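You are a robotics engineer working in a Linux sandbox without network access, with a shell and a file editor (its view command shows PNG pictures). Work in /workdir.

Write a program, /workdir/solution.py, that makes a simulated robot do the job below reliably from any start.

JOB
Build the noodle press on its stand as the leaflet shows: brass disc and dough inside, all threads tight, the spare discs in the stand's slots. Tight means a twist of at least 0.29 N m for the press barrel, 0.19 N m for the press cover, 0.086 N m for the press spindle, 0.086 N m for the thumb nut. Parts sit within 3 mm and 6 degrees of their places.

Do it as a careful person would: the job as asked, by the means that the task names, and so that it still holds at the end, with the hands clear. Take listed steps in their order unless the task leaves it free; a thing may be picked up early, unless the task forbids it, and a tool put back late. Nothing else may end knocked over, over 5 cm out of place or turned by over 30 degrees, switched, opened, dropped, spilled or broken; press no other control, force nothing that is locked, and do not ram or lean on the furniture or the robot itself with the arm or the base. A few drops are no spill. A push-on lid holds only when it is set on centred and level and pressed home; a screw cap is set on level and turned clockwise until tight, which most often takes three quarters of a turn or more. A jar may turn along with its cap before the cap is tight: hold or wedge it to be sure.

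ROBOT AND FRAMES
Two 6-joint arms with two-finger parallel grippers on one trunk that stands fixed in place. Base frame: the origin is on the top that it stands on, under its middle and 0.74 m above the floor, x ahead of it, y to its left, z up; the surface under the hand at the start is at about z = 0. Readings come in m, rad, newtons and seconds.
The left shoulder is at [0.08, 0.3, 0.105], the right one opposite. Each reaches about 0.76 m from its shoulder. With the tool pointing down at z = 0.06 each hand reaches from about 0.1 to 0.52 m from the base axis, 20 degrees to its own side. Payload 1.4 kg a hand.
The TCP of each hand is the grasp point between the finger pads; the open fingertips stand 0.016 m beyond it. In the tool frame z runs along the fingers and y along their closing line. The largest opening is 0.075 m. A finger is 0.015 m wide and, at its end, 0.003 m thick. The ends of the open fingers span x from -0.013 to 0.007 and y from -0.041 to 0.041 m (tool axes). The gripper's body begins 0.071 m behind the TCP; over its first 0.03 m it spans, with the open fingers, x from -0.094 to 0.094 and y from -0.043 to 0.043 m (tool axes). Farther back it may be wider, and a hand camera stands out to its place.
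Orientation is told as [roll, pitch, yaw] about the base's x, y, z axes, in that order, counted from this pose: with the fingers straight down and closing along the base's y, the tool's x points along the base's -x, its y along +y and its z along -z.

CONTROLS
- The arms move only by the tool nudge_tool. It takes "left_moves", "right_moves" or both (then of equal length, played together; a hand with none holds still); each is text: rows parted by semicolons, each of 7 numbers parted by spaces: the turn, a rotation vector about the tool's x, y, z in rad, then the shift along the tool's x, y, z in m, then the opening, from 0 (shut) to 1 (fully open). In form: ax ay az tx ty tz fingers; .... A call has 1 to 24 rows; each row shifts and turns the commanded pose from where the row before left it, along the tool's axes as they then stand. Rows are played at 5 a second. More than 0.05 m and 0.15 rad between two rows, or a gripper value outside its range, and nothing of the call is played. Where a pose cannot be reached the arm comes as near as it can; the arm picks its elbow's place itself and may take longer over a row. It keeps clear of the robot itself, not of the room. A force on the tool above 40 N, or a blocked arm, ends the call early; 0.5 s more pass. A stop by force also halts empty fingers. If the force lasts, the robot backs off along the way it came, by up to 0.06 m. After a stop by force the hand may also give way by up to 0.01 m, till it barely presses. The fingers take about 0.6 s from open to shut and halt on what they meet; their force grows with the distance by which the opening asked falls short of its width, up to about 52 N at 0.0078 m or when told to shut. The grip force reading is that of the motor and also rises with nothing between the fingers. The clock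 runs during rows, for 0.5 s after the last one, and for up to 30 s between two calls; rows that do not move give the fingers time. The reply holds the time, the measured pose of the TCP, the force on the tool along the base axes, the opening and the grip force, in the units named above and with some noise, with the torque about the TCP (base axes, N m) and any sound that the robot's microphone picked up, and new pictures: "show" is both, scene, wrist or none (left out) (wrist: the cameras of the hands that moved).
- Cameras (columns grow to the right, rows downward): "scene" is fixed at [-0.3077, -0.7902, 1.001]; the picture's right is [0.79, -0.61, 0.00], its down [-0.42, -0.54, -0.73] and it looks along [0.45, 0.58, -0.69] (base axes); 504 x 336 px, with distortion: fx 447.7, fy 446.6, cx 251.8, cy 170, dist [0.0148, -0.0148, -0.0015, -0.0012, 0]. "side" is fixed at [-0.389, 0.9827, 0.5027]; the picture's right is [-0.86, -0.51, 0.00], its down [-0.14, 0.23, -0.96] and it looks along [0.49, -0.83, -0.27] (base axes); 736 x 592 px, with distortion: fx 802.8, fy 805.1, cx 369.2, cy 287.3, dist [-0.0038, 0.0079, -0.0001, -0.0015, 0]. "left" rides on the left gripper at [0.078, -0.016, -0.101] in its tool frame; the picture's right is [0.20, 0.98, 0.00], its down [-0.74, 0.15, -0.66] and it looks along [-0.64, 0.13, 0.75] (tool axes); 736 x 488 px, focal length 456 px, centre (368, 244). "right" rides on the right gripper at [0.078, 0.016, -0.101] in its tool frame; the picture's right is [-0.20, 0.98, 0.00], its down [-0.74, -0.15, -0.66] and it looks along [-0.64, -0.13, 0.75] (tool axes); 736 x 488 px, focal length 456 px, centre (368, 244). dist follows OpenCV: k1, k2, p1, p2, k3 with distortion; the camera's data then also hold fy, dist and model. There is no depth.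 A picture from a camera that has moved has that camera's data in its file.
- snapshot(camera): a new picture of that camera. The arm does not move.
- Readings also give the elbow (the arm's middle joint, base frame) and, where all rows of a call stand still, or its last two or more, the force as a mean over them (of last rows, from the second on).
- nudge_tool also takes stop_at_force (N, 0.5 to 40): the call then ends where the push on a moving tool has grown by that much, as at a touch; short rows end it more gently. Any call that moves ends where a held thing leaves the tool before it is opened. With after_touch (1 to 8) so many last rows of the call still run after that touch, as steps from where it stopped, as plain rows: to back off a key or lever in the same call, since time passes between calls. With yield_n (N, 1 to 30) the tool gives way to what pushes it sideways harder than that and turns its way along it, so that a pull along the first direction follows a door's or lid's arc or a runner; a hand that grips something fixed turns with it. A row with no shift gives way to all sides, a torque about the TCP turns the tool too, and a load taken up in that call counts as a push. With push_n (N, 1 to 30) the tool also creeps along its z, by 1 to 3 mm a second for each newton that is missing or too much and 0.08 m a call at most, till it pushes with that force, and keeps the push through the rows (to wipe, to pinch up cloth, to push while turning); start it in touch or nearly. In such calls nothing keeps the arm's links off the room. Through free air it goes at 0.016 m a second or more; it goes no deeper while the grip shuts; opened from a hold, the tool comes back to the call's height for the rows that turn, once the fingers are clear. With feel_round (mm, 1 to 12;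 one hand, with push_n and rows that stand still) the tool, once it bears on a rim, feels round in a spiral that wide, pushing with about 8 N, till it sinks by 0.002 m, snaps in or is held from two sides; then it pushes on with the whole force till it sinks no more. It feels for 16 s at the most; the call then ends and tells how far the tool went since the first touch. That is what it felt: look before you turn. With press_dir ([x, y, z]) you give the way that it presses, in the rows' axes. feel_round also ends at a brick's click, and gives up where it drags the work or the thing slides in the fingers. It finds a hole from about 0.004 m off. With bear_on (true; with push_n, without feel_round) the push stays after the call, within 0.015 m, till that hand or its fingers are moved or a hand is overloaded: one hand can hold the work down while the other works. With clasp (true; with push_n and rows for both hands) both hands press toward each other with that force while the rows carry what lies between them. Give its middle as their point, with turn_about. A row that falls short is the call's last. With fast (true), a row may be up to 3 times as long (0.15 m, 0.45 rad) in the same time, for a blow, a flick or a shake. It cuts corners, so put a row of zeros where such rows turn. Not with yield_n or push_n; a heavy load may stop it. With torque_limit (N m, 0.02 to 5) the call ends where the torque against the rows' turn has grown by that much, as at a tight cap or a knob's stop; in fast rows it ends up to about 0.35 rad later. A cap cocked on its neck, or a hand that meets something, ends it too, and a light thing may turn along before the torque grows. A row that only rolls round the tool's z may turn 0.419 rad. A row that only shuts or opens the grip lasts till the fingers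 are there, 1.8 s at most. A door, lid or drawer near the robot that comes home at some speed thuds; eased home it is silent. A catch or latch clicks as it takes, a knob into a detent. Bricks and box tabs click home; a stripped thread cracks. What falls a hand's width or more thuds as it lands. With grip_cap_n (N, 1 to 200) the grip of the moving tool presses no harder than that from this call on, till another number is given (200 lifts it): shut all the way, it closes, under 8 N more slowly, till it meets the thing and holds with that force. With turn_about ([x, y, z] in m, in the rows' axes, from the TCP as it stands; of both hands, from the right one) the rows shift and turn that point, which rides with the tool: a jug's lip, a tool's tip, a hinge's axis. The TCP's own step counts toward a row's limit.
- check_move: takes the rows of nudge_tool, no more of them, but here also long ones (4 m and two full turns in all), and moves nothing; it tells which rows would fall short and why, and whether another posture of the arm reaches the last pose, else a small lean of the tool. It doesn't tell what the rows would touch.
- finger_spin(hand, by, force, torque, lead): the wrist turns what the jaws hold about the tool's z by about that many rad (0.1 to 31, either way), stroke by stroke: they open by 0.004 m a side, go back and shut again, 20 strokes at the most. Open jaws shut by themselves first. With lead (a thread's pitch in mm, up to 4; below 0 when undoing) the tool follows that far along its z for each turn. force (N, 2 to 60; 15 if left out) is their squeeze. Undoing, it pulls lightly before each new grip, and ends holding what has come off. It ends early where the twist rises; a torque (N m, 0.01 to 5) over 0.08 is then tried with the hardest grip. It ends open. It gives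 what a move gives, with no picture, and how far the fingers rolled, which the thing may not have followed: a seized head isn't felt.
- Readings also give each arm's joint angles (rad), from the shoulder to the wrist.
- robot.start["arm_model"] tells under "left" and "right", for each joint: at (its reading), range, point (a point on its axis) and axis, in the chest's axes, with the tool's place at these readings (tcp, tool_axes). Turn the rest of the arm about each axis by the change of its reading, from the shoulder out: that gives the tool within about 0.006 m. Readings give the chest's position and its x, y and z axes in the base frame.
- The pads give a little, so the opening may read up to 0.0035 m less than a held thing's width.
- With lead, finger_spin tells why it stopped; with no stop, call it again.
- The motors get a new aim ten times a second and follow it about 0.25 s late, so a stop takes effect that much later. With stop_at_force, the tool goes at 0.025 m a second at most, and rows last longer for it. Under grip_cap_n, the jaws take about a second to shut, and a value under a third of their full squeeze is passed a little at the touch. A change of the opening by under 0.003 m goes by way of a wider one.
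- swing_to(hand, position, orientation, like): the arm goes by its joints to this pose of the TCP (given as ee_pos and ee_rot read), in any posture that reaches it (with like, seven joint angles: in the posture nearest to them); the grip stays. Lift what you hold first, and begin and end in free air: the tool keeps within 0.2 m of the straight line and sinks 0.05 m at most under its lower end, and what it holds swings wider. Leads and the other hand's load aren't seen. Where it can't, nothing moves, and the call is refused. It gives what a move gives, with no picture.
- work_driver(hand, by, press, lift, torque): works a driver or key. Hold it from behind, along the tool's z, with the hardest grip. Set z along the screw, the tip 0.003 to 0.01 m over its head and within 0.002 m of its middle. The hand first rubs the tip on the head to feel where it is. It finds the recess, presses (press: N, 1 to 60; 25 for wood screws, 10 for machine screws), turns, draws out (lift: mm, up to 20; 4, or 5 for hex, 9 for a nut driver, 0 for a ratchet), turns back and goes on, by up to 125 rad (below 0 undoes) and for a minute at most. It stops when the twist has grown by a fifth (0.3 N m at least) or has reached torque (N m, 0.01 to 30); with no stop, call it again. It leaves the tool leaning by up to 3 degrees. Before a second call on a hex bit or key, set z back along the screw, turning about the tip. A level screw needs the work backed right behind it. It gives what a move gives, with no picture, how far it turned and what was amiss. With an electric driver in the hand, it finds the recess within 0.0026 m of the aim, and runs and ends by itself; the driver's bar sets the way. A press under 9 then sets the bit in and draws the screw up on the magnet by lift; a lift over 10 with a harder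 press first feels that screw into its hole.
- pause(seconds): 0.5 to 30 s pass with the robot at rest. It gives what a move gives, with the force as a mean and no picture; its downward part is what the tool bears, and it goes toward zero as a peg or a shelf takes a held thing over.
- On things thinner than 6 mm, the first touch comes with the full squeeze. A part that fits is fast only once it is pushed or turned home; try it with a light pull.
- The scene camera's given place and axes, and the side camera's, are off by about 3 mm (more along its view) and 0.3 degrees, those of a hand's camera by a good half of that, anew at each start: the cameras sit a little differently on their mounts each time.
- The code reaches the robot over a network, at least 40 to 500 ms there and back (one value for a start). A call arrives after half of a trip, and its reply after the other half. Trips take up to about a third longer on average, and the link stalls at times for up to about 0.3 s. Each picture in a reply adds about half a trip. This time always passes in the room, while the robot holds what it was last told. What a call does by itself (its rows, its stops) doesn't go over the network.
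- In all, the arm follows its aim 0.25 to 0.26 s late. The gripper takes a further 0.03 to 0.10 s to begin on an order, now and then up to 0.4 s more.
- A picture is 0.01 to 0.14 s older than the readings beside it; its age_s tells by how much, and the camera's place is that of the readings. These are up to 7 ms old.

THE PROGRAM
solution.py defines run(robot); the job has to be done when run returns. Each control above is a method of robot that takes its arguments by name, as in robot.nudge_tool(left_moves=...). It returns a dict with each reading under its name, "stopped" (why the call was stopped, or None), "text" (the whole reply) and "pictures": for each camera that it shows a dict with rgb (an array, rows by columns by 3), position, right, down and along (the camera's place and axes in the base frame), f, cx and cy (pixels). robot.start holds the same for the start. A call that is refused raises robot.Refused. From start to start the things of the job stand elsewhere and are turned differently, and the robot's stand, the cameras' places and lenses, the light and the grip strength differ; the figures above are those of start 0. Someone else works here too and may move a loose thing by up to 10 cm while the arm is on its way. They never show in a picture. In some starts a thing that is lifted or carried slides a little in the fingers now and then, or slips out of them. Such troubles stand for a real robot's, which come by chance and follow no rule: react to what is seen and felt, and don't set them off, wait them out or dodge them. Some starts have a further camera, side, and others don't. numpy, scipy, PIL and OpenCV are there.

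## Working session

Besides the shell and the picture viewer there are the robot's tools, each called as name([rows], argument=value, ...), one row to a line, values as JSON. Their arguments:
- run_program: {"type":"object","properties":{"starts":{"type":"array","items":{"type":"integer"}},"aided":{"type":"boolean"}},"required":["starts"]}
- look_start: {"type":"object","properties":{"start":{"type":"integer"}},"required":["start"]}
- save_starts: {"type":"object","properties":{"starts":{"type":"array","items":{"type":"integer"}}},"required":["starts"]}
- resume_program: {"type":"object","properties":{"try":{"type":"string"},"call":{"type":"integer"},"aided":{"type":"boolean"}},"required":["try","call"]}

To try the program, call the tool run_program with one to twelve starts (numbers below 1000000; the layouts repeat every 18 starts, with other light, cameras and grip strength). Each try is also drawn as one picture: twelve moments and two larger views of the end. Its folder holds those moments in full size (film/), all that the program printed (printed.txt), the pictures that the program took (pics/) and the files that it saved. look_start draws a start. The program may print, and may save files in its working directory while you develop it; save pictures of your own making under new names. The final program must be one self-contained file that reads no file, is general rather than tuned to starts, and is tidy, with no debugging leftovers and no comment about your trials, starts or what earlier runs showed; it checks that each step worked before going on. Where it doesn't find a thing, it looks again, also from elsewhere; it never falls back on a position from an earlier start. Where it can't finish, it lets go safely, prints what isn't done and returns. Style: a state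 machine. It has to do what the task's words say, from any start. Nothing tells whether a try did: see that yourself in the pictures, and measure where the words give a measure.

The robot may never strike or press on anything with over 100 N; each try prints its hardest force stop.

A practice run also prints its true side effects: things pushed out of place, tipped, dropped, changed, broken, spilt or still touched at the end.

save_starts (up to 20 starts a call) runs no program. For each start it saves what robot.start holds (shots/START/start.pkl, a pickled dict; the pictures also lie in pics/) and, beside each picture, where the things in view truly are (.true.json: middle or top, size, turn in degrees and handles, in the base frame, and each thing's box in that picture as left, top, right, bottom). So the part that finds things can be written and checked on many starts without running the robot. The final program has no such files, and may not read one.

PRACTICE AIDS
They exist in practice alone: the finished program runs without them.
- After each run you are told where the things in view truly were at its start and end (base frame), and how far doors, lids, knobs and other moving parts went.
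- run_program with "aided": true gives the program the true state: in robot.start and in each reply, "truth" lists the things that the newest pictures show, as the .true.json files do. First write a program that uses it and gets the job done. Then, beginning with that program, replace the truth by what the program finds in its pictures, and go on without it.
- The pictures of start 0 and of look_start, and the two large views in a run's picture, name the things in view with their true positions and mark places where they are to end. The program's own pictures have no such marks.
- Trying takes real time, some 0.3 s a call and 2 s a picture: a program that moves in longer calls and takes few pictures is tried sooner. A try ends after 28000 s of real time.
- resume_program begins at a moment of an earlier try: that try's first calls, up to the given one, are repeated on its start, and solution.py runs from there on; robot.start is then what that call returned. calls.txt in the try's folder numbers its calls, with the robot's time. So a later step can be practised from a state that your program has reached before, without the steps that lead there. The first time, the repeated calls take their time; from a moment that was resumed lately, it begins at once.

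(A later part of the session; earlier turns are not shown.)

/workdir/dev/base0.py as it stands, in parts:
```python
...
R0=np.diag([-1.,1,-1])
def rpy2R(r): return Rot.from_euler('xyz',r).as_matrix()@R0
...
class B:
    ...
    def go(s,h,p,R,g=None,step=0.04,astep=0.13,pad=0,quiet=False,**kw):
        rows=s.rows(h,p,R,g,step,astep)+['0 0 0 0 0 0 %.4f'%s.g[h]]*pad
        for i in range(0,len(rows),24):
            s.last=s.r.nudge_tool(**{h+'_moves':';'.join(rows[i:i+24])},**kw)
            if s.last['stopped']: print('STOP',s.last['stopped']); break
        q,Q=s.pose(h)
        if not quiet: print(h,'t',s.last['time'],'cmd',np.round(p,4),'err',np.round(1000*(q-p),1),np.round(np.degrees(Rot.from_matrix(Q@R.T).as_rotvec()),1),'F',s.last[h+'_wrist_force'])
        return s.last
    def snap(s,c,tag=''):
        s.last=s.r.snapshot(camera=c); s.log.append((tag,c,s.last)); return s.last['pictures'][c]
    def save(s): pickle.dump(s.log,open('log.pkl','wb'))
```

```bash
cd /workdir; ls runs/002_start0 runs/002_start0/pics | head -40; head -30 runs/002_start0/printed.txt; head -5 runs/002_start0/calls.txt | cut -c1-400
```

```text
runs/002_start0:
calls.txt
film
film.png
log.pkl
pics
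printed.txt
solution.py

runs/002_start0/pics:
000_left.json
000_left.png
000_right.json
000_right.png
000_scene.json
000_scene.png
000_side.json
000_side.png
003_left.json
003_left.png
005_left.json
005_left.png
007_left.json
007_left.png
011_left.json
011_left.png
013_left.json
013_left.png
015_left.json
015_left.png
019_left.json
019_left.png
021_left.json
021_left.png
023_left.json
023_left.png
left t 1.0 cmd [0.35 0.25 0.2 ] err [ 21.4  21.6 -42.5] [-0.3  1.2 -0.1] F [-3.5, 0.5, -2.4]
time: 1.0
left_ee_pos: [0.3714, 0.2716, 0.1575]
left_ee_rot: [-0.005, 0.021, -0.001]
left_wrist_force: [-3.5, 0.5, -2.4]
left_torque: [-0.05, -0.07, -0.04]
left_grip_width: 0.075
left_grasp_force: 0.1
left_joint angles: [0.077, 0.36, 0.0, 1.272, 1.529, 1.564, 0.075]
left_elbow: [0.1729, 0.2911, 0.3521]
left hand out of reach, approached as far as the arm can: row 2 (row 2: joint 4 at its end (1 is at the shoulder); short by 0.012 m and 0.0 rad)
right_ee_pos: [0.3973, -0.2954, 0.1244]
right_ee_rot: [0.007, 0.016, -0.005]
right_wrist_force: [0.2, -0.1, 0.5]
right_torque: [-0.02, 0.01, 0.0]
right_grip_width: 0.075
right_grasp_force: 0.0
right_joint angles: [0.009, 0.445, 0.0, 1.283, 1.428, 1.564, 0.012]
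right_elbow: [0.1941, -0.299, 0.343]
left joints allow a turn about the tool's z of: [2.269, -2.094]
chest position: [-0.0001, -0.0, 0.1051]
chest axes: [[1.0, 0.0, 0.0], [0.0, 1.0, 0.0], [0.0, 0.0, 1.0]]
left t 2.0 cmd [0.49 0.1  0.25] err [-91.2 138.7 -75.1] [ 0.7 15.1  6.6] F [-4.8, 1.1, -2.5]
left t 3.2 cmd [0.49 0.   0.25] err [-87.6 193.8 -79.2] [ 0.4 15.   6.3] F [-7.0, 1.6, -5.0]
left t 4.2 cmd [ 0.49 -0.1   0.25] err [-86.1 272.2 -81.7] [ 0.4 14.7  6.1] F [-5.5, 2.3, -4.1]
left t 6.1 cmd [0.4  0.1  0.25] err [-100.   258.4  -54. ] [ 1.  14.4  6.9] F [0.2, -0.6, -0.2]
left t 7.3 cmd [0.45 0.1  0.17] err [-125.2  265.8  -60.3] [ 1.1 13.9  6.8] F [0.3, -1.2, 1.4]
left t 8.6 cmd [0.45 0.   0.17] err [-118.2  265.7  -68.5] [ 0.4 15.   6.5] F [-1.1, 0.2, -0.7]
left t 9.9 cmd [ 0.45 -0.1   0.17] err [-103.5  267.   -68.9] [ 0.1 14.4  6.4] F [-2.6, 2.4, -1.4]
left t 11.8 cmd [0.4  0.1  0.17] err [-119.4  259.7  -54.5] [ 1.  14.3  6.8] F [2.6, -0.4, 1.9]
1 1.0 s nudge_tool
2 2.0 s nudge_tool
3 2.1 s snapshot
4 3.2 s nudge_tool
5 3.3 s snapshot
```

```bash
cd /workdir; cat > dev/k.py <<'E'
import pickle,numpy as np
from scipy.spatial.transform import Rotation as Rot
np.set_printoptions(precision=4,suppress=True)
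def fk(m,q):
    T=np.eye(4);P=[];A=[]
    for i in range(7):
        a=np.array(m['axis'][i]);p=np.array(m['point'][i])
        P.append(T[:3,:3]@p+T[:3,3]);A.append(T[:3,:3]@a)
        if not a.any(): continue
        R=Rot.from_rotvec(a/np.linalg.norm(a)*(q[i]-m['at'][i])).as_matrix()
        M=np.eye(4);M[:3,:3]=R;M[:3,3]=p-R@p;T=T@M
    return T[:3,:3]@m['tcp']+T[:3,3],T[:3,:3]@np.array(m['tool_axes']).T,np.array(P),np.array(A)
if __name__=='__main__':
  for s in(0,16):
    d=pickle.load(open(f'shots/{s}/start.pkl','rb'))
    for h in('left','right'):
        p,R,P,A=fk(d['arm_model'][h],[0,0,0,np.pi/2,np.pi/2,np.pi/2,0])
        print(h,p,R.ravel());print(np.c_[P,A])
E
python3 dev/k.py
```

```text
left [0.281  0.3    0.0838] [-1.      0.      0.0001 -0.      1.      0.0001 -0.0001  0.     -1.    ]
[[ 0.06    0.3    -0.0409  0.      0.     -1.    ]
 [ 0.08    0.3    -0.     -0.0001  1.      0.    ]
 [ 0.08    0.3    -0.      0.      0.      0.    ]
 [ 0.08    0.2999  0.264  -0.0001  1.      0.    ]
 [ 0.325   0.3     0.3241 -0.0001  1.      0.    ]
 [ 0.3645  0.3     0.2501  1.      0.0001  0.    ]
 [ 0.3249  0.3     0.2147 -0.0001 -0.0001  1.    ]]
right [ 0.281  -0.3001  0.0837] [-1.      0.0001  0.      0.      1.     -0.     -0.     -0.     -1.    ]
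[[ 0.06   -0.3    -0.0409  0.      0.      1.    ]
 [ 0.08   -0.3     0.      0.0001  1.      0.    ]
 [ 0.08   -0.3     0.      0.      0.      0.    ]
 [ 0.08   -0.3     0.2641  0.0001  1.      0.    ]
 [ 0.3249 -0.2999  0.3241  0.0001  1.      0.    ]
 [ 0.3644 -0.3     0.25   -1.      0.0001 -0.0001]
 [ 0.325  -0.3     0.2148  0.     -0.     -1.    ]]
left [0.281  0.3001 0.0837] [-1.     -0.0001 -0.     -0.0001  1.     -0.     -0.     -0.     -1.    ]
[[ 0.06    0.3    -0.0409  0.      0.     -1.    ]
 [ 0.08    0.3     0.     -0.      1.      0.    ]
 [ 0.08    0.3     0.      0.      0.      0.    ]
 [ 0.08    0.2999  0.264  -0.      1.      0.    ]
 [ 0.325   0.3     0.324  -0.      1.     -0.    ]
 [ 0.3645  0.3     0.2501  1.      0.     -0.0001]
 [ 0.325   0.3     0.2147  0.      0.      1.    ]]
right [ 0.281  -0.3     0.0837] [-1.     -0.     -0.0001 -0.      1.     -0.      0.0001  0.     -1.    ]
[[ 0.06   -0.3    -0.0409  0.      0.      1.    ]
 [ 0.08   -0.3     0.      0.      1.      0.    ]
 [ 0.08   -0.3     0.      0.      0.      0.    ]
 [ 0.08   -0.3     0.264   0.      1.      0.    ]
 [ 0.325  -0.3     0.3241  0.      1.     -0.    ]
 [ 0.3645 -0.3     0.25   -1.     -0.      0.    ]
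 [ 0.325  -0.3     0.2147 -0.0001 -0.     -1.    ]]
```

```bash
cd /workdir; cat > dev/ik0.py <<'E'
SIDE={'left':1,'right':-1}
def ik(h,p,R):
    w=np.array(p)-0.1663*R[:,2]-0.044*R[:,0]-[0.06,0.3*SIDE[h],0.105]
    psi=np.arctan2(w[1],w[0])
    th,ph,ga=Rot.from_matrix(Rot.from_euler('z',-psi).as_matrix()@R@R0).as_euler('YXZ')
    r=np.hypot(w[0],w[1])-0.02+0.074*np.sin(th); z=w[2]+0.074*np.cos(th)
    L1,L2=0.264,np.hypot(0.245,0.06); d=np.hypot(r,z)
    c=(d*d-L1*L1-L2*L2)/(2*L1*L2)
    if abs(c)>1: return None,-abs(c)
    e=np.arccos(c); q1=np.arctan2(r,z)-np.arctan2(L2*np.sin(e),L1+L2*c); q3=e+np.arctan2(0.06,0.245)
    q4=th+np.pi-q1-q3; sg=SIDE[h]
    q=np.array([-sg*psi,q1,q3,q4,np.pi/2+sg*ph,sg*ga])
    lo=np.array([-2.583,-1.5359,0.035,-1.5359,0.035,-2.0595]);hi=np.array([3.019,2.059,3.054,1.5359,3.1067,2.0595])
    return q,min((q-lo).min(),(hi-q).min())
E
cat dev/base0.py dev/ik0.py > dev/b.py; cd dev; python3 -c "
from b import *
print(ik('left',[0.2613, 0.3574, 0.0593],rpy2R([-0.007, -0.092, -0.03])))
print(ik('right',[0.3973, -0.2954, 0.1244],rpy2R([0.007, 0.016, -0.005])))
for pitch in (0,10,20,30,45,60,90):
    out=[]
    for r in np.arange(0.1,0.6,0.05):
        zs=[z for z in np.arange(0,0.6,0.005) if ik('left',[0.06+r,0.3,z],rpy2R([0,-np.radians(pitch),0]))[1]>0]
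        out.append('%.2f:%.2f-%.3f'%(r,min(zs),max(zs)) if zs else '%.2f:--'%r)
    print(pitch,' '.join(out))
for yaw in (60,90,115):
    out=[]
    for r in np.arange(0.1,0.6,0.05):
        zs=[z for z in np.arange(0,0.6,0.005) if ik('left',[0.06+r,0.3,z],rpy2R([0,0,np.radians(yaw)]))[1]>0]
        out.append('%.2f:%.2f-%.3f'%(r,min(zs),max(zs)) if zs else '%.2f:--'%r)
    print('yaw',yaw,' '.join(out))
"; cd ..; cat dev/b.py > solution.py; cat >> solution.py <<'E'
def run(robot):
    b=B(robot)
    for z,x in((0.27,0.5),(0.19,0.46),(0.12,0.42)):
        for y in(0.12,0.0,-0.1):
            R=rpy2R([0,-0.6,-0.15])
            print(ik('left',[x,y,z],R))
            b.go('left',[x,y,z],R)
            b.snap('left')
        b.go('left',[0.4,0.1,z],R)
    b.save()
E
```

```text
(array([-0.24597348, -0.12661395,  2.19505231,  0.98651788,  1.53902337,
       -0.27491839]), np.float64(0.5493821237533447))
(array([0.00834116, 0.44546544, 1.28324528, 1.42878713, 1.56358351,
       0.0133398 ]), np.float64(0.10711287158904859))
0 0.10:0.00-0.145 0.15:0.00-0.165 0.20:0.00-0.175 0.25:0.00-0.175 0.30:0.00-0.165 0.35:0.00-0.145 0.40:0.00-0.110 0.45:0.00-0.050 0.50:-- 0.55:--
10 0.10:0.00-0.165 0.15:0.00-0.195 0.20:0.00-0.210 0.25:0.00-0.215 0.30:0.00-0.210 0.35:0.00-0.195 0.40:0.00-0.170 0.45:0.00-0.125 0.50:0.00-0.045 0.55:--
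20 0.10:0.00-0.190 0.15:0.00-0.225 0.20:0.00-0.245 0.25:0.00-0.255 0.30:0.00-0.255 0.35:0.00-0.250 0.40:0.00-0.225 0.45:0.00-0.190 0.50:0.00-0.135 0.55:0.00-0.025
30 0.10:0.00-0.225 0.15:0.00-0.265 0.20:0.00-0.290 0.25:0.00-0.300 0.30:0.00-0.305 0.35:0.00-0.300 0.40:0.00-0.280 0.45:0.00-0.250 0.50:0.00-0.200 0.55:0.00-0.130
45 0.10:0.07-0.290 0.15:0.00-0.330 0.20:0.00-0.360 0.25:0.00-0.370 0.30:0.00-0.375 0.35:0.00-0.370 0.40:0.00-0.355 0.45:0.00-0.330 0.50:0.00-0.290 0.55:0.00-0.240
60 0.10:-- 0.15:0.10-0.410 0.20:0.04-0.435 0.25:0.02-0.445 0.30:0.00-0.445 0.35:0.00-0.440 0.40:0.00-0.425 0.45:0.00-0.400 0.50:0.00-0.370 0.55:0.00-0.330
90 0.10:-- 0.15:-- 0.20:0.22-0.570 0.25:0.15-0.575 0.30:0.14-0.575 0.35:0.09-0.565 0.40:0.07-0.555 0.45:0.06-0.540 0.50:0.02-0.515 0.55:0.00-0.485
yaw 60 0.10:0.00-0.140 0.15:0.00-0.160 0.20:0.00-0.175 0.25:0.00-0.180 0.30:0.00-0.170 0.35:0.00-0.155 0.40:0.00-0.125 0.45:0.00-0.080 0.50:-- 0.55:--
yaw 90 0.10:0.00-0.125 0.15:0.00-0.155 0.20:0.00-0.170 0.25:0.00-0.175 0.30:0.00-0.175 0.35:0.00-0.165 0.40:0.00-0.140 0.45:0.00-0.100 0.50:0.00-0.035 0.55:--
yaw 115 0.10:0.00-0.110 0.15:0.00-0.145 0.20:0.00-0.165 0.25:0.00-0.175 0.30:0.00-0.175 0.35:0.00-0.170 0.40:0.00-0.150 0.45:0.00-0.120 0.50:0.00-0.065 0.55:--
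```

run_program(starts=[0], aided=true)

```text
start 0: the program ran to its end; ended at 17 s after 21 calls; force stops 0; side effects: none; picture: runs/003_start0/film.png
truly, at the start (base frame, m): six-sided ring middle [0.361, 0.138, 0.02], turned 96.0 degrees; brass disc middle [0.3, 0.065, 0.021], turned -90.0 degrees; steel disc middle [0.201, -0.13, 0.035], turned 180.0 degrees; copper disc middle [0.201, -0.07, 0.035], turned 180.0 degrees; black disc middle [0.201, -0.1, 0.035], turned 180.0 degrees; dough roll middle [0.164, -0.029, 0.04], turned 9.0 degrees; piston middle [0.335, 0.242, 0.012], turned -42.0 degrees; cross handle middle [0.245, -0.355, 0.025], turned 0.0 degrees; press barrel middle [0.232, 0.253, 0.043], turned 74.0 degrees; press cover middle [0.147, -0.206, 0.021], turned -12.0 degrees; press spindle middle [0.375, -0.355, 0.064], turned -90.0 degrees; thumb nut middle [0.206, -0.308, 0.022], turned 70.0 degrees; egg pakoda middle [0.394, 0.371, 0.025], turned -60.0 degrees; red chutney pot middle [0.478, 0.371, 0.026], turned -90.0 degrees; egg pakoda middle [0.318, 0.371, 0.025], turned 160.0 degrees; platter middle [0.4, 0.41, 0.006], turned -90.0 degrees
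truly, at the end (base frame, m): six-sided ring middle [0.361, 0.138, 0.02], turned 96.0 degrees; brass disc middle [0.3, 0.065, 0.021], turned -90.0 degrees; steel disc middle [0.201, -0.13, 0.035], turned 180.0 degrees; copper disc middle [0.201, -0.07, 0.035], turned 180.0 degrees; black disc middle [0.201, -0.1, 0.035], turned 180.0 degrees; dough roll middle [0.164, -0.029, 0.04], turned 9.0 degrees; piston middle [0.335, 0.242, 0.012], turned -42.0 degrees; cross handle middle [0.245, -0.355, 0.025], turned 0.0 degrees; press barrel middle [0.232, 0.253, 0.043], turned 74.0 degrees; press cover middle [0.147, -0.206, 0.021], turned -12.0 degrees; press spindle middle [0.375, -0.355, 0.064], turned -90.0 degrees; thumb nut middle [0.206, -0.308, 0.022], turned 70.0 degrees; egg pakoda middle [0.394, 0.371, 0.025], turned -60.0 degrees; egg pakoda middle [0.318, 0.371, 0.025], turned 160.0 degrees; platter middle [0.4, 0.41, 0.006], turned -90.0 degrees; red chutney pot middle [0.478, 0.371, 0.026], turned -90.0 degrees
(None, np.float64(-1.1017711903650567))
left t 1.9 cmd [0.5  0.12 0.27] err [-19.   32.1 -24.2] [0.  6.  1.4] F [3.2, -1.2, 3.4]
(None, np.float64(-1.489017057932309))
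left t 2.8 cmd [0.5  0.   0.27] err [-20.5 142.5 -24.3] [-0.1  5.7  1.2] F [-2.9, 1.8, -2.1]
(None, np.float64(-1.9718612526898405))
left t 3.8 cmd [ 0.5  -0.1   0.27] err [-20.8 231.4 -26.8] [0.1 5.2 1.1] F [1.2, 0.5, 2.3]
left t 5.7 cmd [0.4  0.1  0.27] err [-20.3 228.4 -19.2] [0.5 5.1 1.6] F [3.9, 0.2, 3.6]
(array([0.46333016, 0.29733191, 1.28690048, 0.9804033 , 1.74572594,
       0.26129762]), np.float64(0.5554966970538628))
left t 6.9 cmd [0.46 0.12 0.19] err [-34.  229.  -17.3] [0.5 5.  1.6] F [0.0, -0.6, 1.2]
(array([0.70414268, 0.66416537, 0.72538759, 1.22514216, 1.87247453,
       0.47219782]), np.float64(0.3107578413375027))
left t 8.2 cmd [0.46 0.   0.19] err [-33.8 233.4 -25.8] [0.3 5.7 1.1] F [-4.8, 1.2, -3.2]
(None, np.float64(-1.3648104565933619))
left t 9.6 cmd [ 0.46 -0.1   0.19] err [-28.  232.4 -25.1] [-0.1  5.5  1.2] F [-1.9, 1.6, -1.1]
left t 11.5 cmd [0.4  0.1  0.19] err [-27.8 229.4 -17.9] [0.4 5.4 1.7] F [3.4, 0.9, 2.0]
(array([0.51469891, 0.14074402, 1.75731242, 0.67483197, 1.77357303,
       0.30524651]), np.float64(0.8610680258970069))
left t 12.5 cmd [0.42 0.12 0.12] err [-37.4 229.8 -13.6] [0.5 5.3 1.6] F [0.2, -1.1, 2.5]
(array([0.7657747 , 0.43861616, 1.36166646, 0.83198048, 1.90300578,
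       0.52854613]), np.float64(0.7039195179119704))
left t 13.8 cmd [0.42 0.   0.12] err [-38.7 232.  -20.7] [0.2 6.1 1.1] F [-1.2, 0.3, 0.5]
(array([0.91191649, 0.8610876 , 0.66292591, 1.15795334, 1.9711868 ,
       0.6670462 ]), np.float64(0.37794666470523186))
left t 15.1 cmd [ 0.42 -0.1   0.12] err [-33.9 232.  -21.1] [-0.   5.6  1.2] F [-2.0, 1.0, -0.9]
left t 17.1 cmd [0.4  0.1  0.12] err [-34.1 230.3 -17.5] [0.4 5.4 1.7] F [0.8, -0.6, 0.1]
```

```bash
cd /workdir; cat dev/b.py > solution.py; cat >> solution.py <<'E'
def run(robot):
    b=B(robot)
    for z,x in((0.24,0.47),(0.18,0.45),(0.125,0.41)):
        for y in(0.22,0.12,0.03):
            R=rpy2R([0,-0.65,-0.15-(0.22-y)*1.5])
            m=ik('left',[x,y,z],R)[1]; print(m)
            if m<0.02: continue
            b.go('left',[x,y,z],R)
            b.snap('left')
        b.go('left',[0.4,0.2,z],R)
    b.save()
E
```

```text
(no output)
```

run_program(starts=[12], aided=true)

```text
start 12: the program ran to its end; ended at 21 s after 21 calls; force stops 0; side effects: none; picture: runs/004_start12/film.png
truly, at the start (base frame, m): six-sided ring middle [0.176, 0.132, 0.02], turned -86.0 degrees; brass disc middle [0.3, 0.165, 0.021], turned -90.0 degrees; steel disc middle [0.201, -0.03, 0.035], turned 180.0 degrees; copper disc middle [0.201, 0.03, 0.035], turned 180.0 degrees; black disc middle [0.201, 0.0, 0.035], turned 180.0 degrees; dough roll middle [0.236, 0.354, 0.028], turned -145.0 degrees; piston middle [0.371, 0.35, 0.012], turned 178.0 degrees; cross handle middle [0.245, -0.255, 0.025], turned 0.0 degrees; press barrel middle [0.317, 0.357, 0.024], turned -2.0 degrees; press cover middle [0.435, -0.32, 0.019], turned -36.0 degrees; press spindle middle [0.375, -0.255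, 0.064], turned -90.0 degrees; thumb nut middle [0.142, -0.186, 0.01], turned 79.0 degrees; egg pakoda middle [0.394, 0.471, 0.025], turned -60.0 degrees; red chutney pot middle [0.478, 0.471, 0.026], turned -90.0 degrees; egg pakoda middle [0.318, 0.471, 0.025], turned 160.0 degrees; platter middle [0.4, 0.51, 0.006], turned -90.0 degrees
truly, at the end (base frame, m): six-sided ring middle [0.176, 0.132, 0.02], turned -86.0 degrees; brass disc middle [0.3, 0.165, 0.021], turned -90.0 degrees; steel disc middle [0.201, -0.03, 0.035], turned 180.0 degrees; copper disc middle [0.201, 0.03, 0.035], turned 180.0 degrees; black disc middle [0.201, 0.0, 0.035], turned 180.0 degrees; dough roll middle [0.236, 0.354, 0.028], turned -145.0 degrees; piston middle [0.371, 0.35, 0.012], turned 178.0 degrees; cross handle middle [0.245, -0.255, 0.025], turned 0.0 degrees; press barrel middle [0.317, 0.357, 0.024], turned -2.0 degrees; press cover middle [0.435, -0.32, 0.019], turned -36.0 degrees; press spindle middle [0.375, -0.255, 0.064], turned -90.0 degrees; thumb nut middle [0.142, -0.186, 0.01], turned 79.0 degrees; noodle press leaflet middle [0.546, 0.0, 0.133], turned -88.0 degrees; press stand middle [0.33, -0.02, 0.031], turned -90.0 degrees; bamboo parts board middle [0.29, 0.0, 0.02], turned -90.0 degrees; egg pakoda middle [0.394, 0.471, 0.025], turned -60.0 degrees
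0.47088986782034503
left t 1.9 cmd [0.47 0.22 0.24] err [-0.7  3.1 -9.9] [ 0.2  2.1 -0.1] F [0.3, 0.5, -1.3]
0.42430091007489446
left t 3.6 cmd [0.47 0.12 0.24] err [ 0.8 -0.2  2.5] [-0.  -0.4 -0.3] F [-2.1, 1.6, -2.9]
0.2828418128855341
left t 5.3 cmd [0.47 0.03 0.24] err [0.  0.4 2. ] [-0.4 -0.6 -0.2] F [-2.9, 2.6, -2.5]
left t 7.4 cmd [0.4  0.2  0.24] err [-2.4 -2.3 -1. ] [0.2 0.6 0.2] F [2.3, -1.8, 3.5]
0.7369401205740862
left t 8.7 cmd [0.45 0.22 0.18] err [-3.1 -3.9  5.3] [-0.2 -0.5 -0.9] F [0.8, -0.7, 2.6]
0.7141361405383304
left t 10.4 cmd [0.45 0.12 0.18] err [-2.4  1.6  1.8] [-0.4 -0.4 -0.2] F [-4.6, 3.9, -2.8]
0.6534784350629594
left t 12.1 cmd [0.45 0.03 0.18] err [-0.3  3.   2.9] [-0.3 -0.4  0. ] F [-5.8, 4.1, -4.8]
left t 14.1 cmd [0.4  0.2  0.18] err [ 1.8 -2.9  0.1] [0.2 0.1 0.2] F [2.7, -1.1, 0.3]
0.952786002594723
left t 15.7 cmd [0.41  0.22  0.125] err [ 0.5 -3.   5.8] [-0.2 -0.6 -0.8] F [0.9, 0.3, 2.5]
0.9448105938273565
left t 17.4 cmd [0.41  0.12  0.125] err [-0.6  1.1 -0.3] [-0.3 -0.1 -0.2] F [-4.5, 2.6, -1.9]
0.9092543381947527
left t 19.1 cmd [0.41  0.03  0.125] err [-0.5  1.4  2.9] [-0.5 -0.1  0. ] F [-2.9, 3.5, -2.3]
left t 21.1 cmd [0.4   0.2   0.125] err [ 3.6 -3.2  1.2] [ 0.2 -0.1  0.2] F [1.4, -0.8, 0.7]
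```

```bash
cd /workdir; cat > mont.py <<'E'
import sys,cv2,numpy as np
def mont(ims,cols,out,scale=1,labels=None):
    ims=[cv2.resize(i,None,fx=scale,fy=scale,interpolation=cv2.INTER_AREA if scale<1 else cv2.INTER_CUBIC) for i in ims]
    H=max(i.shape[0] for i in ims);W=max(i.shape[1] for i in ims)
    rows=(len(ims)+cols-1)//cols
    M=np.zeros((rows*H,cols*W,3),np.uint8)
    for k,i in enumerate(ims):
        i=np.ascontiguousarray(i)
        if labels: cv2.putText(i,str(labels[k]),(3,14),0,0.5,(0,0,0),3);cv2.putText(i,str(labels[k]),(3,14),0,0.5,(0,255,255),1)
        M[k//cols*H:k//cols*H+i.shape[0],k%cols*W:k%cols*W+i.shape[1]]=i
    cv2.imwrite(out,M)
if __name__=='__main__':
    cols=int(sys.argv[1]);sc=float(sys.argv[2]);fs=sys.argv[3:]
    ims=[cv2.imread(f) for f in fs]
    ims=[i[::-1,::-1] if ('left' in f or 'right' in f) else i for i,f in zip(ims,fs)]
    mont(ims,cols,'v/a.png',sc,[f.split('/')[-1][:-4] for f in fs])
E
python3 mont.py 3 0.7 $(ls runs/004_start12/pics/*left.png | tail -9)
```

```text
(no output)
```

View /workdir/v/a.png

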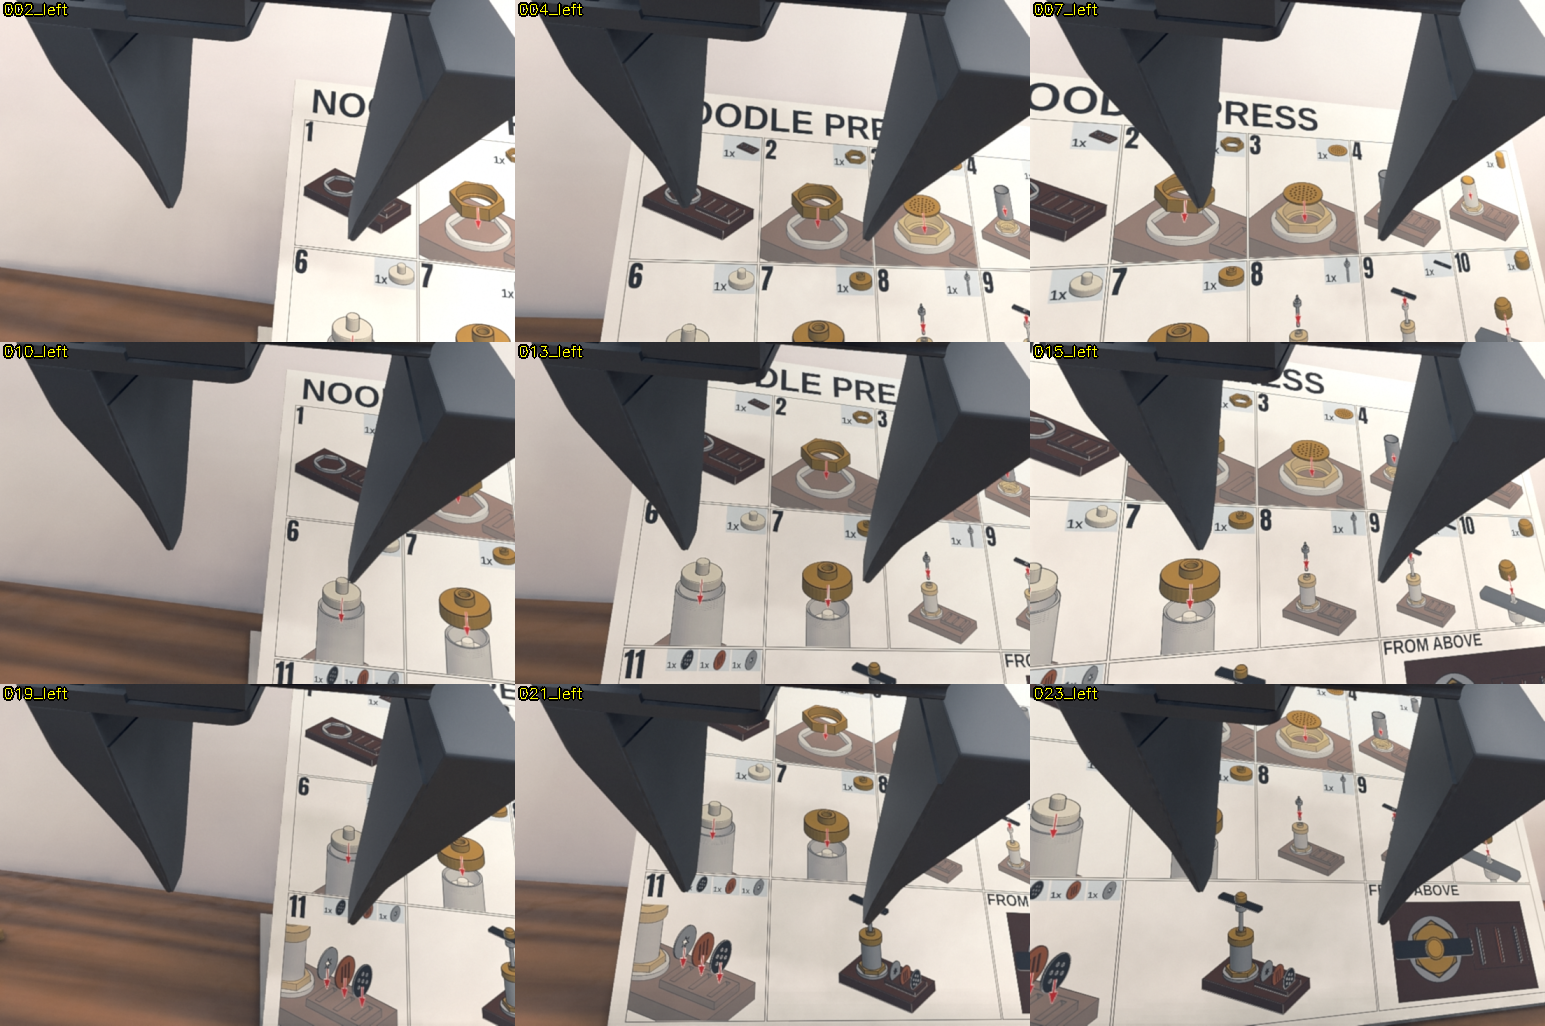

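```bash
cd /workdir; python3 -c "
from mont import *
L=lambda n:cv2.imread(f'runs/004_start12/pics/{n}_left.png')[::-1,::-1]
a=L('023')[270:480,220:736]; b=L('015')[250:460,180:736]; c=L('021')[270:480,140:400]; d=L('015')[80:260,300:736]
mont([a,b],1,'v/a.png',2.2)
"
```

```text
(no output)
```

View /workdir/v/a.png

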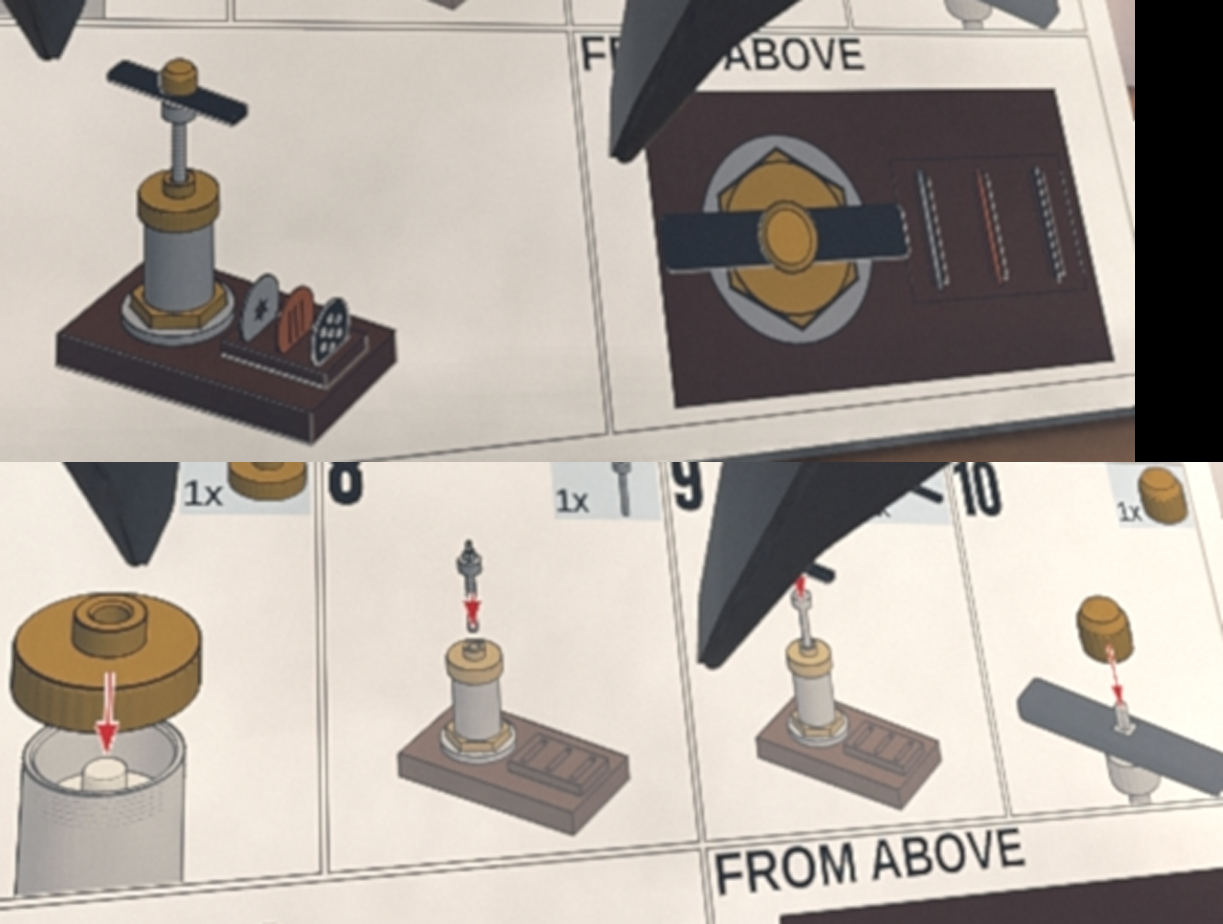

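```bash
cd /workdir; cat dev/b.py > solution.py; cat >> solution.py <<'E'
def polar(h,r,a,z): return np.array([0.06+r*np.cos(a),0.3*SIDE[h]+r*np.sin(a),z])
def run(robot):
    b=B(robot)
    for h in('left','right'):
        sg=SIDE[h]
        for r,a,z,pit,yaw in [(0.2,10,0.16,0,0),(0.16,-20,0.16,0,0),(0.16,-50,0.16,0,0),(0.16,-75,0.16,0,0),(0.28,-60,0.13,0,0),(0.3,-45,0.12,0,0),(0.37,-45,0.1,0,0),(0.37,-45,0.1,0,60),(0.37,-45,0.1,0,-60),(0.37,-45,0.2,30,0),(0.3,-25,0.15,0,0),(0.3,0,0.15,0,0),(0.2,20,0.16,0,0)]:
            p=polar(h,r,np.radians(sg*a),z);R=rpy2R([0,-np.radians(pit),np.radians(sg*(a+yaw))])
            m=ik(h,p,R)[1]
            if m<0.01: print('skip',r,a,m); continue
            b.go(h,p,R,pad=2,quiet=True); b.snap(h)
    b.save()
E
```

```text
(no output)
```

run_program(starts=[12], aided=true)

```text
start 12: the program ran to its end; ended at 69 s after 52 calls; force stops 0; side effects: none; picture: runs/005_start12/film.png
truly, at the start (base frame, m): six-sided ring middle [0.176, 0.132, 0.02], turned -86.0 degrees; brass disc middle [0.3, 0.165, 0.021], turned -90.0 degrees; steel disc middle [0.201, -0.03, 0.035], turned 180.0 degrees; copper disc middle [0.201, 0.03, 0.035], turned 180.0 degrees; black disc middle [0.201, 0.0, 0.035], turned 180.0 degrees; dough roll middle [0.236, 0.354, 0.028], turned -145.0 degrees; piston middle [0.371, 0.35, 0.012], turned 178.0 degrees; cross handle middle [0.245, -0.255, 0.025], turned 0.0 degrees; press barrel middle [0.317, 0.357, 0.024], turned -2.0 degrees; press cover middle [0.435, -0.32, 0.019], turned -36.0 degrees; press spindle middle [0.375, -0.255, 0.064], turned -90.0 degrees; thumb nut middle [0.142, -0.186, 0.01], turned 79.0 degrees; egg pakoda middle [0.394, 0.471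, 0.025], turned -60.0 degrees; red chutney pot middle [0.478, 0.471, 0.026], turned -90.0 degrees; egg pakoda middle [0.318, 0.471, 0.025], turned 160.0 degrees; platter middle [0.4, 0.51, 0.006], turned -90.0 degrees
truly, at the end (base frame, m): six-sided ring middle [0.176, 0.132, 0.02], turned -86.0 degrees; brass disc middle [0.3, 0.165, 0.021], turned -90.0 degrees; steel disc middle [0.201, -0.03, 0.035], turned 180.0 degrees; copper disc middle [0.201, 0.03, 0.035], turned 180.0 degrees; black disc middle [0.201, 0.0, 0.035], turned 180.0 degrees; dough roll middle [0.236, 0.354, 0.028], turned -145.0 degrees; piston middle [0.371, 0.35, 0.012], turned 178.0 degrees; cross handle middle [0.245, -0.255, 0.025], turned 0.0 degrees; press barrel middle [0.317, 0.357, 0.024], turned -2.0 degrees; press cover middle [0.435, -0.32, 0.019], turned -36.0 degrees; press spindle middle [0.372, -0.255, 0.064], turned -90.0 degrees; thumb nut middle [0.142, -0.186, 0.01], turned 79.0 degrees; egg pakoda middle [0.318, 0.471, 0.025], turned 160.0 degrees; egg pakoda middle [0.394, 0.471, 0.025], turned -60.0 degrees; egg pakoda middle [0.318, 0.549, 0.025], turned 90.0 degrees; platter middle [0.4, 0.51, 0.006], turned -90.0 degrees
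```

```bash
cd /workdir; python3 mont.py 3 0.7 $(ls runs/005_start12/pics/*left.png | tail -n +2 | head -9)
```

```text
(no output)
```

View /workdir/v/a.png

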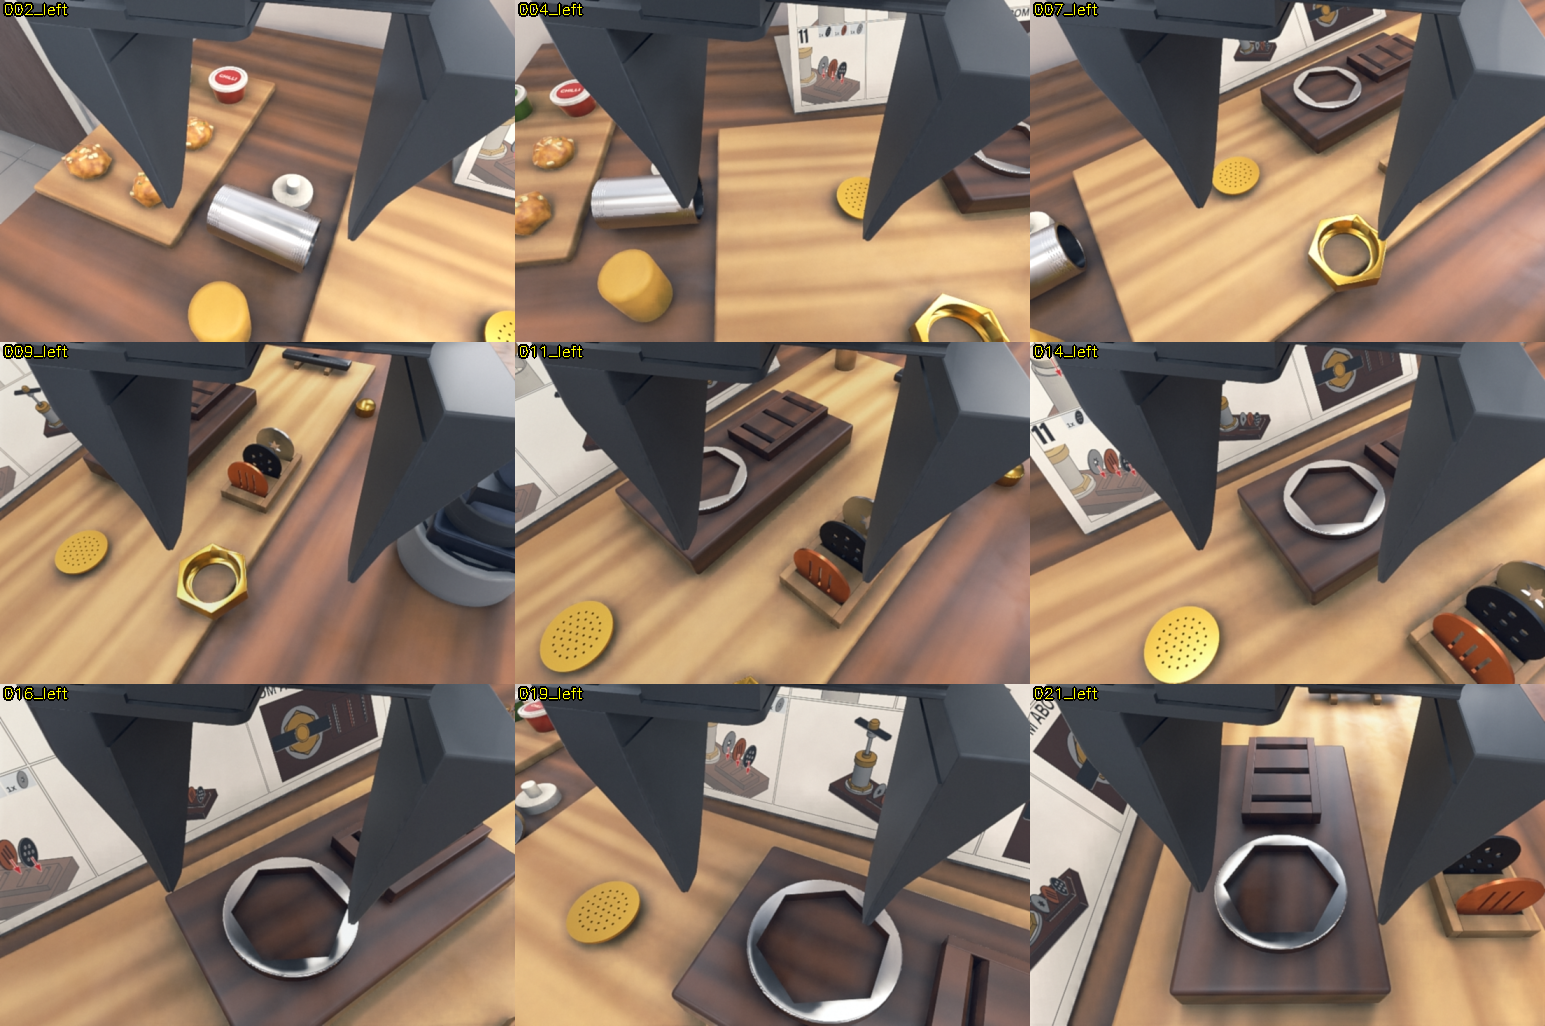

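```bash
cd /workdir; ls runs/005_start12/pics/*right.png | xargs -n1 basename | tr '\n' ' '; python3 mont.py 3 0.7 $(ls runs/005_start12/pics/*right.png | sed -n '2p;3p;4p;6p;8p;10p;11p;12p;13p'); python3 -c "
import pickle
L=pickle.load(open('runs/005_start12/log.pkl','rb'))
seen=set()
for t,c,r in L:
    T=r['truth']
    for t in (T['things'] if isinstance(T,dict) and 'things' in T else T):
        if t['name'] not in seen and t['name'] in('press stand','bamboo parts board','noodle press leaflet','press spindle','brass disc'): print(t)
        seen.add(t['name'])
print(seen)
print([(r['time'],[t['centre'] for t in r['truth'] if 'spindle' in t['name']]) for t,c,r in L if c=='right'])
"
```

```text
000_right.png 034_right.png 036_right.png 038_right.png 041_right.png 043_right.png 046_right.png 048_right.png 051_right.png 053_right.png 056_right.png 059_right.png 061_right.png 063_right.png {'name': 'brass disc', 'centre': [0.3, 0.165, 0.021], 'size': [0.046, 0.046, 0.002], 'yaw': -90.0, 'tilt': 0, 'foot_top_z': [0.02, 0.022]}
{'name': 'press spindle', 'centre': [0.375, -0.255, 0.064], 'size': [0.024, 0.024, 0.103], 'yaw': -90.0, 'tilt': 0, 'foot_top_z': [0.012, 0.115]}
{'name': 'press stand', 'centre': [0.33, -0.02, 0.031], 'size': [0.205, 0.11, 0.037], 'yaw': -90.0, 'tilt': 0, 'foot_top_z': [0.012, 0.049]}
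{'name': 'bamboo parts board', 'centre': [0.29, 0.0, 0.02], 'size': [0.6, 0.26, 0.04], 'yaw': -90.0, 'tilt': 0, 'foot_top_z': [0.0, 0.04]}
{'name': 'noodle press leaflet', 'centre': [0.546, 0.0, 0.133], 'size': [0.42, 0.193, 0.265], 'yaw': -88.0, 'tilt': 0, 'foot_top_z': [0.0, 0.265]}
{'noodle press leaflet', 'thumb nut', 'dough roll', 'cross handle', 'black disc', 'press spindle', 'platter', 'brass disc', 'piston', 'bamboo parts board', 'red chutney pot', 'copper disc', 'press stand', 'six-sided ring', 'press cover', 'steel disc', 'egg pakoda', 'press barrel'}Traceback (most recent call last):
  File "<string>", line 11, in <module>
    print([(r['time'],[t['centre'] for t in r['truth'] if 'spindle' in t['name']]) for t,c,r in L if c=='right'])
            ~^^^^^^^^
KeyError: 'time'
```

View /workdir/v/a.png

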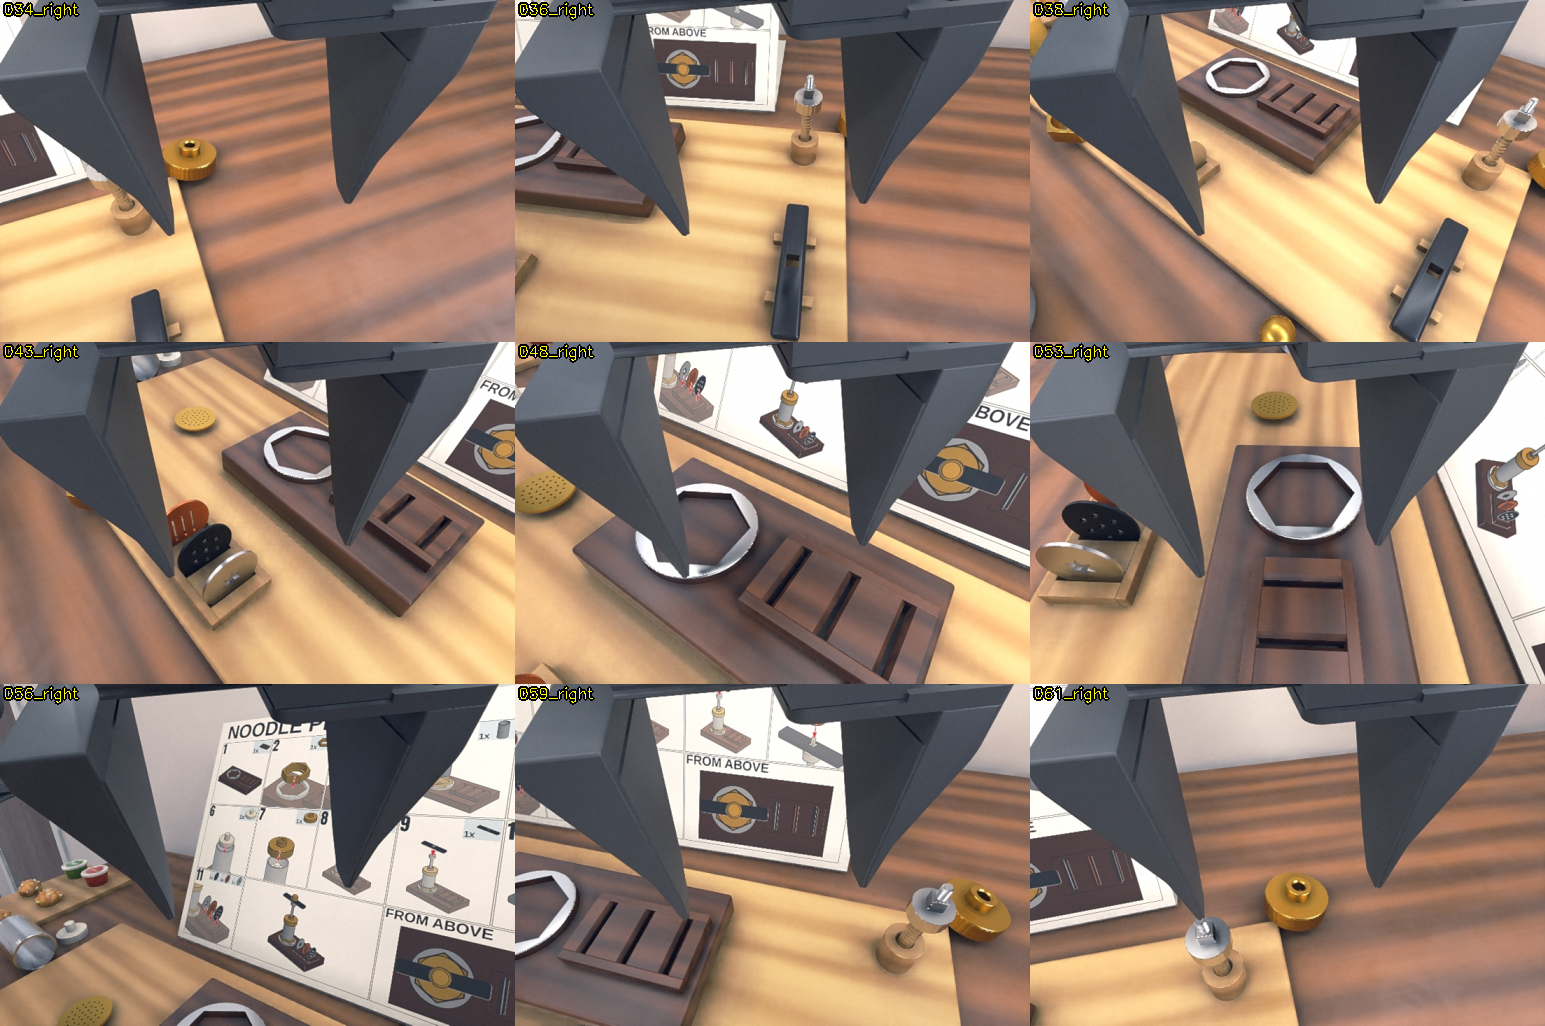

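```bash
cd /workdir; python3 -c "
from mont import *
L=lambda n:cv2.imread(f'runs/005_start12/pics/{n}.png')[::-1,::-1]
def c(n,x,y,w=170,h=150): x=int(x/0.7);y=int(y/0.7); x=min(max(x,w//2),736-w//2); y=min(max(y,h//2),488-h//2); return L(n)[y-h//2:y+h//2,x-w//2:x+w//2]
mont([c('002_left',264,228),c('007_left',317,250),c('059_right',425,240),c('036_right',290,120),c('036_right',277,265),c('053_right',60,235)],3,'v/a.png',3)
import pickle
for s in range(18):
    d=pickle.load(open(f'shots/{s}/start.pkl','rb'))
    print([('dist' in d['pictures'][c],d['pictures'][c]['f']) for c in('left','right')],end='')
"
```

```text
[(False, 455.8), (False, 455.8)][(False, 455.8), (False, 455.8)][(False, 455.8), (False, 455.8)][(False, 455.8), (False, 455.8)][(False, 455.8), (False, 455.8)][(False, 455.8), (False, 455.8)][(False, 455.8), (False, 455.8)][(False, 455.8), (False, 455.8)][(False, 455.8), (False, 455.8)][(False, 455.8), (False, 455.8)][(False, 455.8), (False, 455.8)][(False, 455.8), (False, 455.8)][(False, 455.8), (False, 455.8)][(False, 455.8), (False, 455.8)][(False, 455.8), (False, 455.8)][(False, 455.8), (False, 455.8)][(False, 455.8), (False, 455.8)][(False, 455.8), (False, 455.8)]
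```

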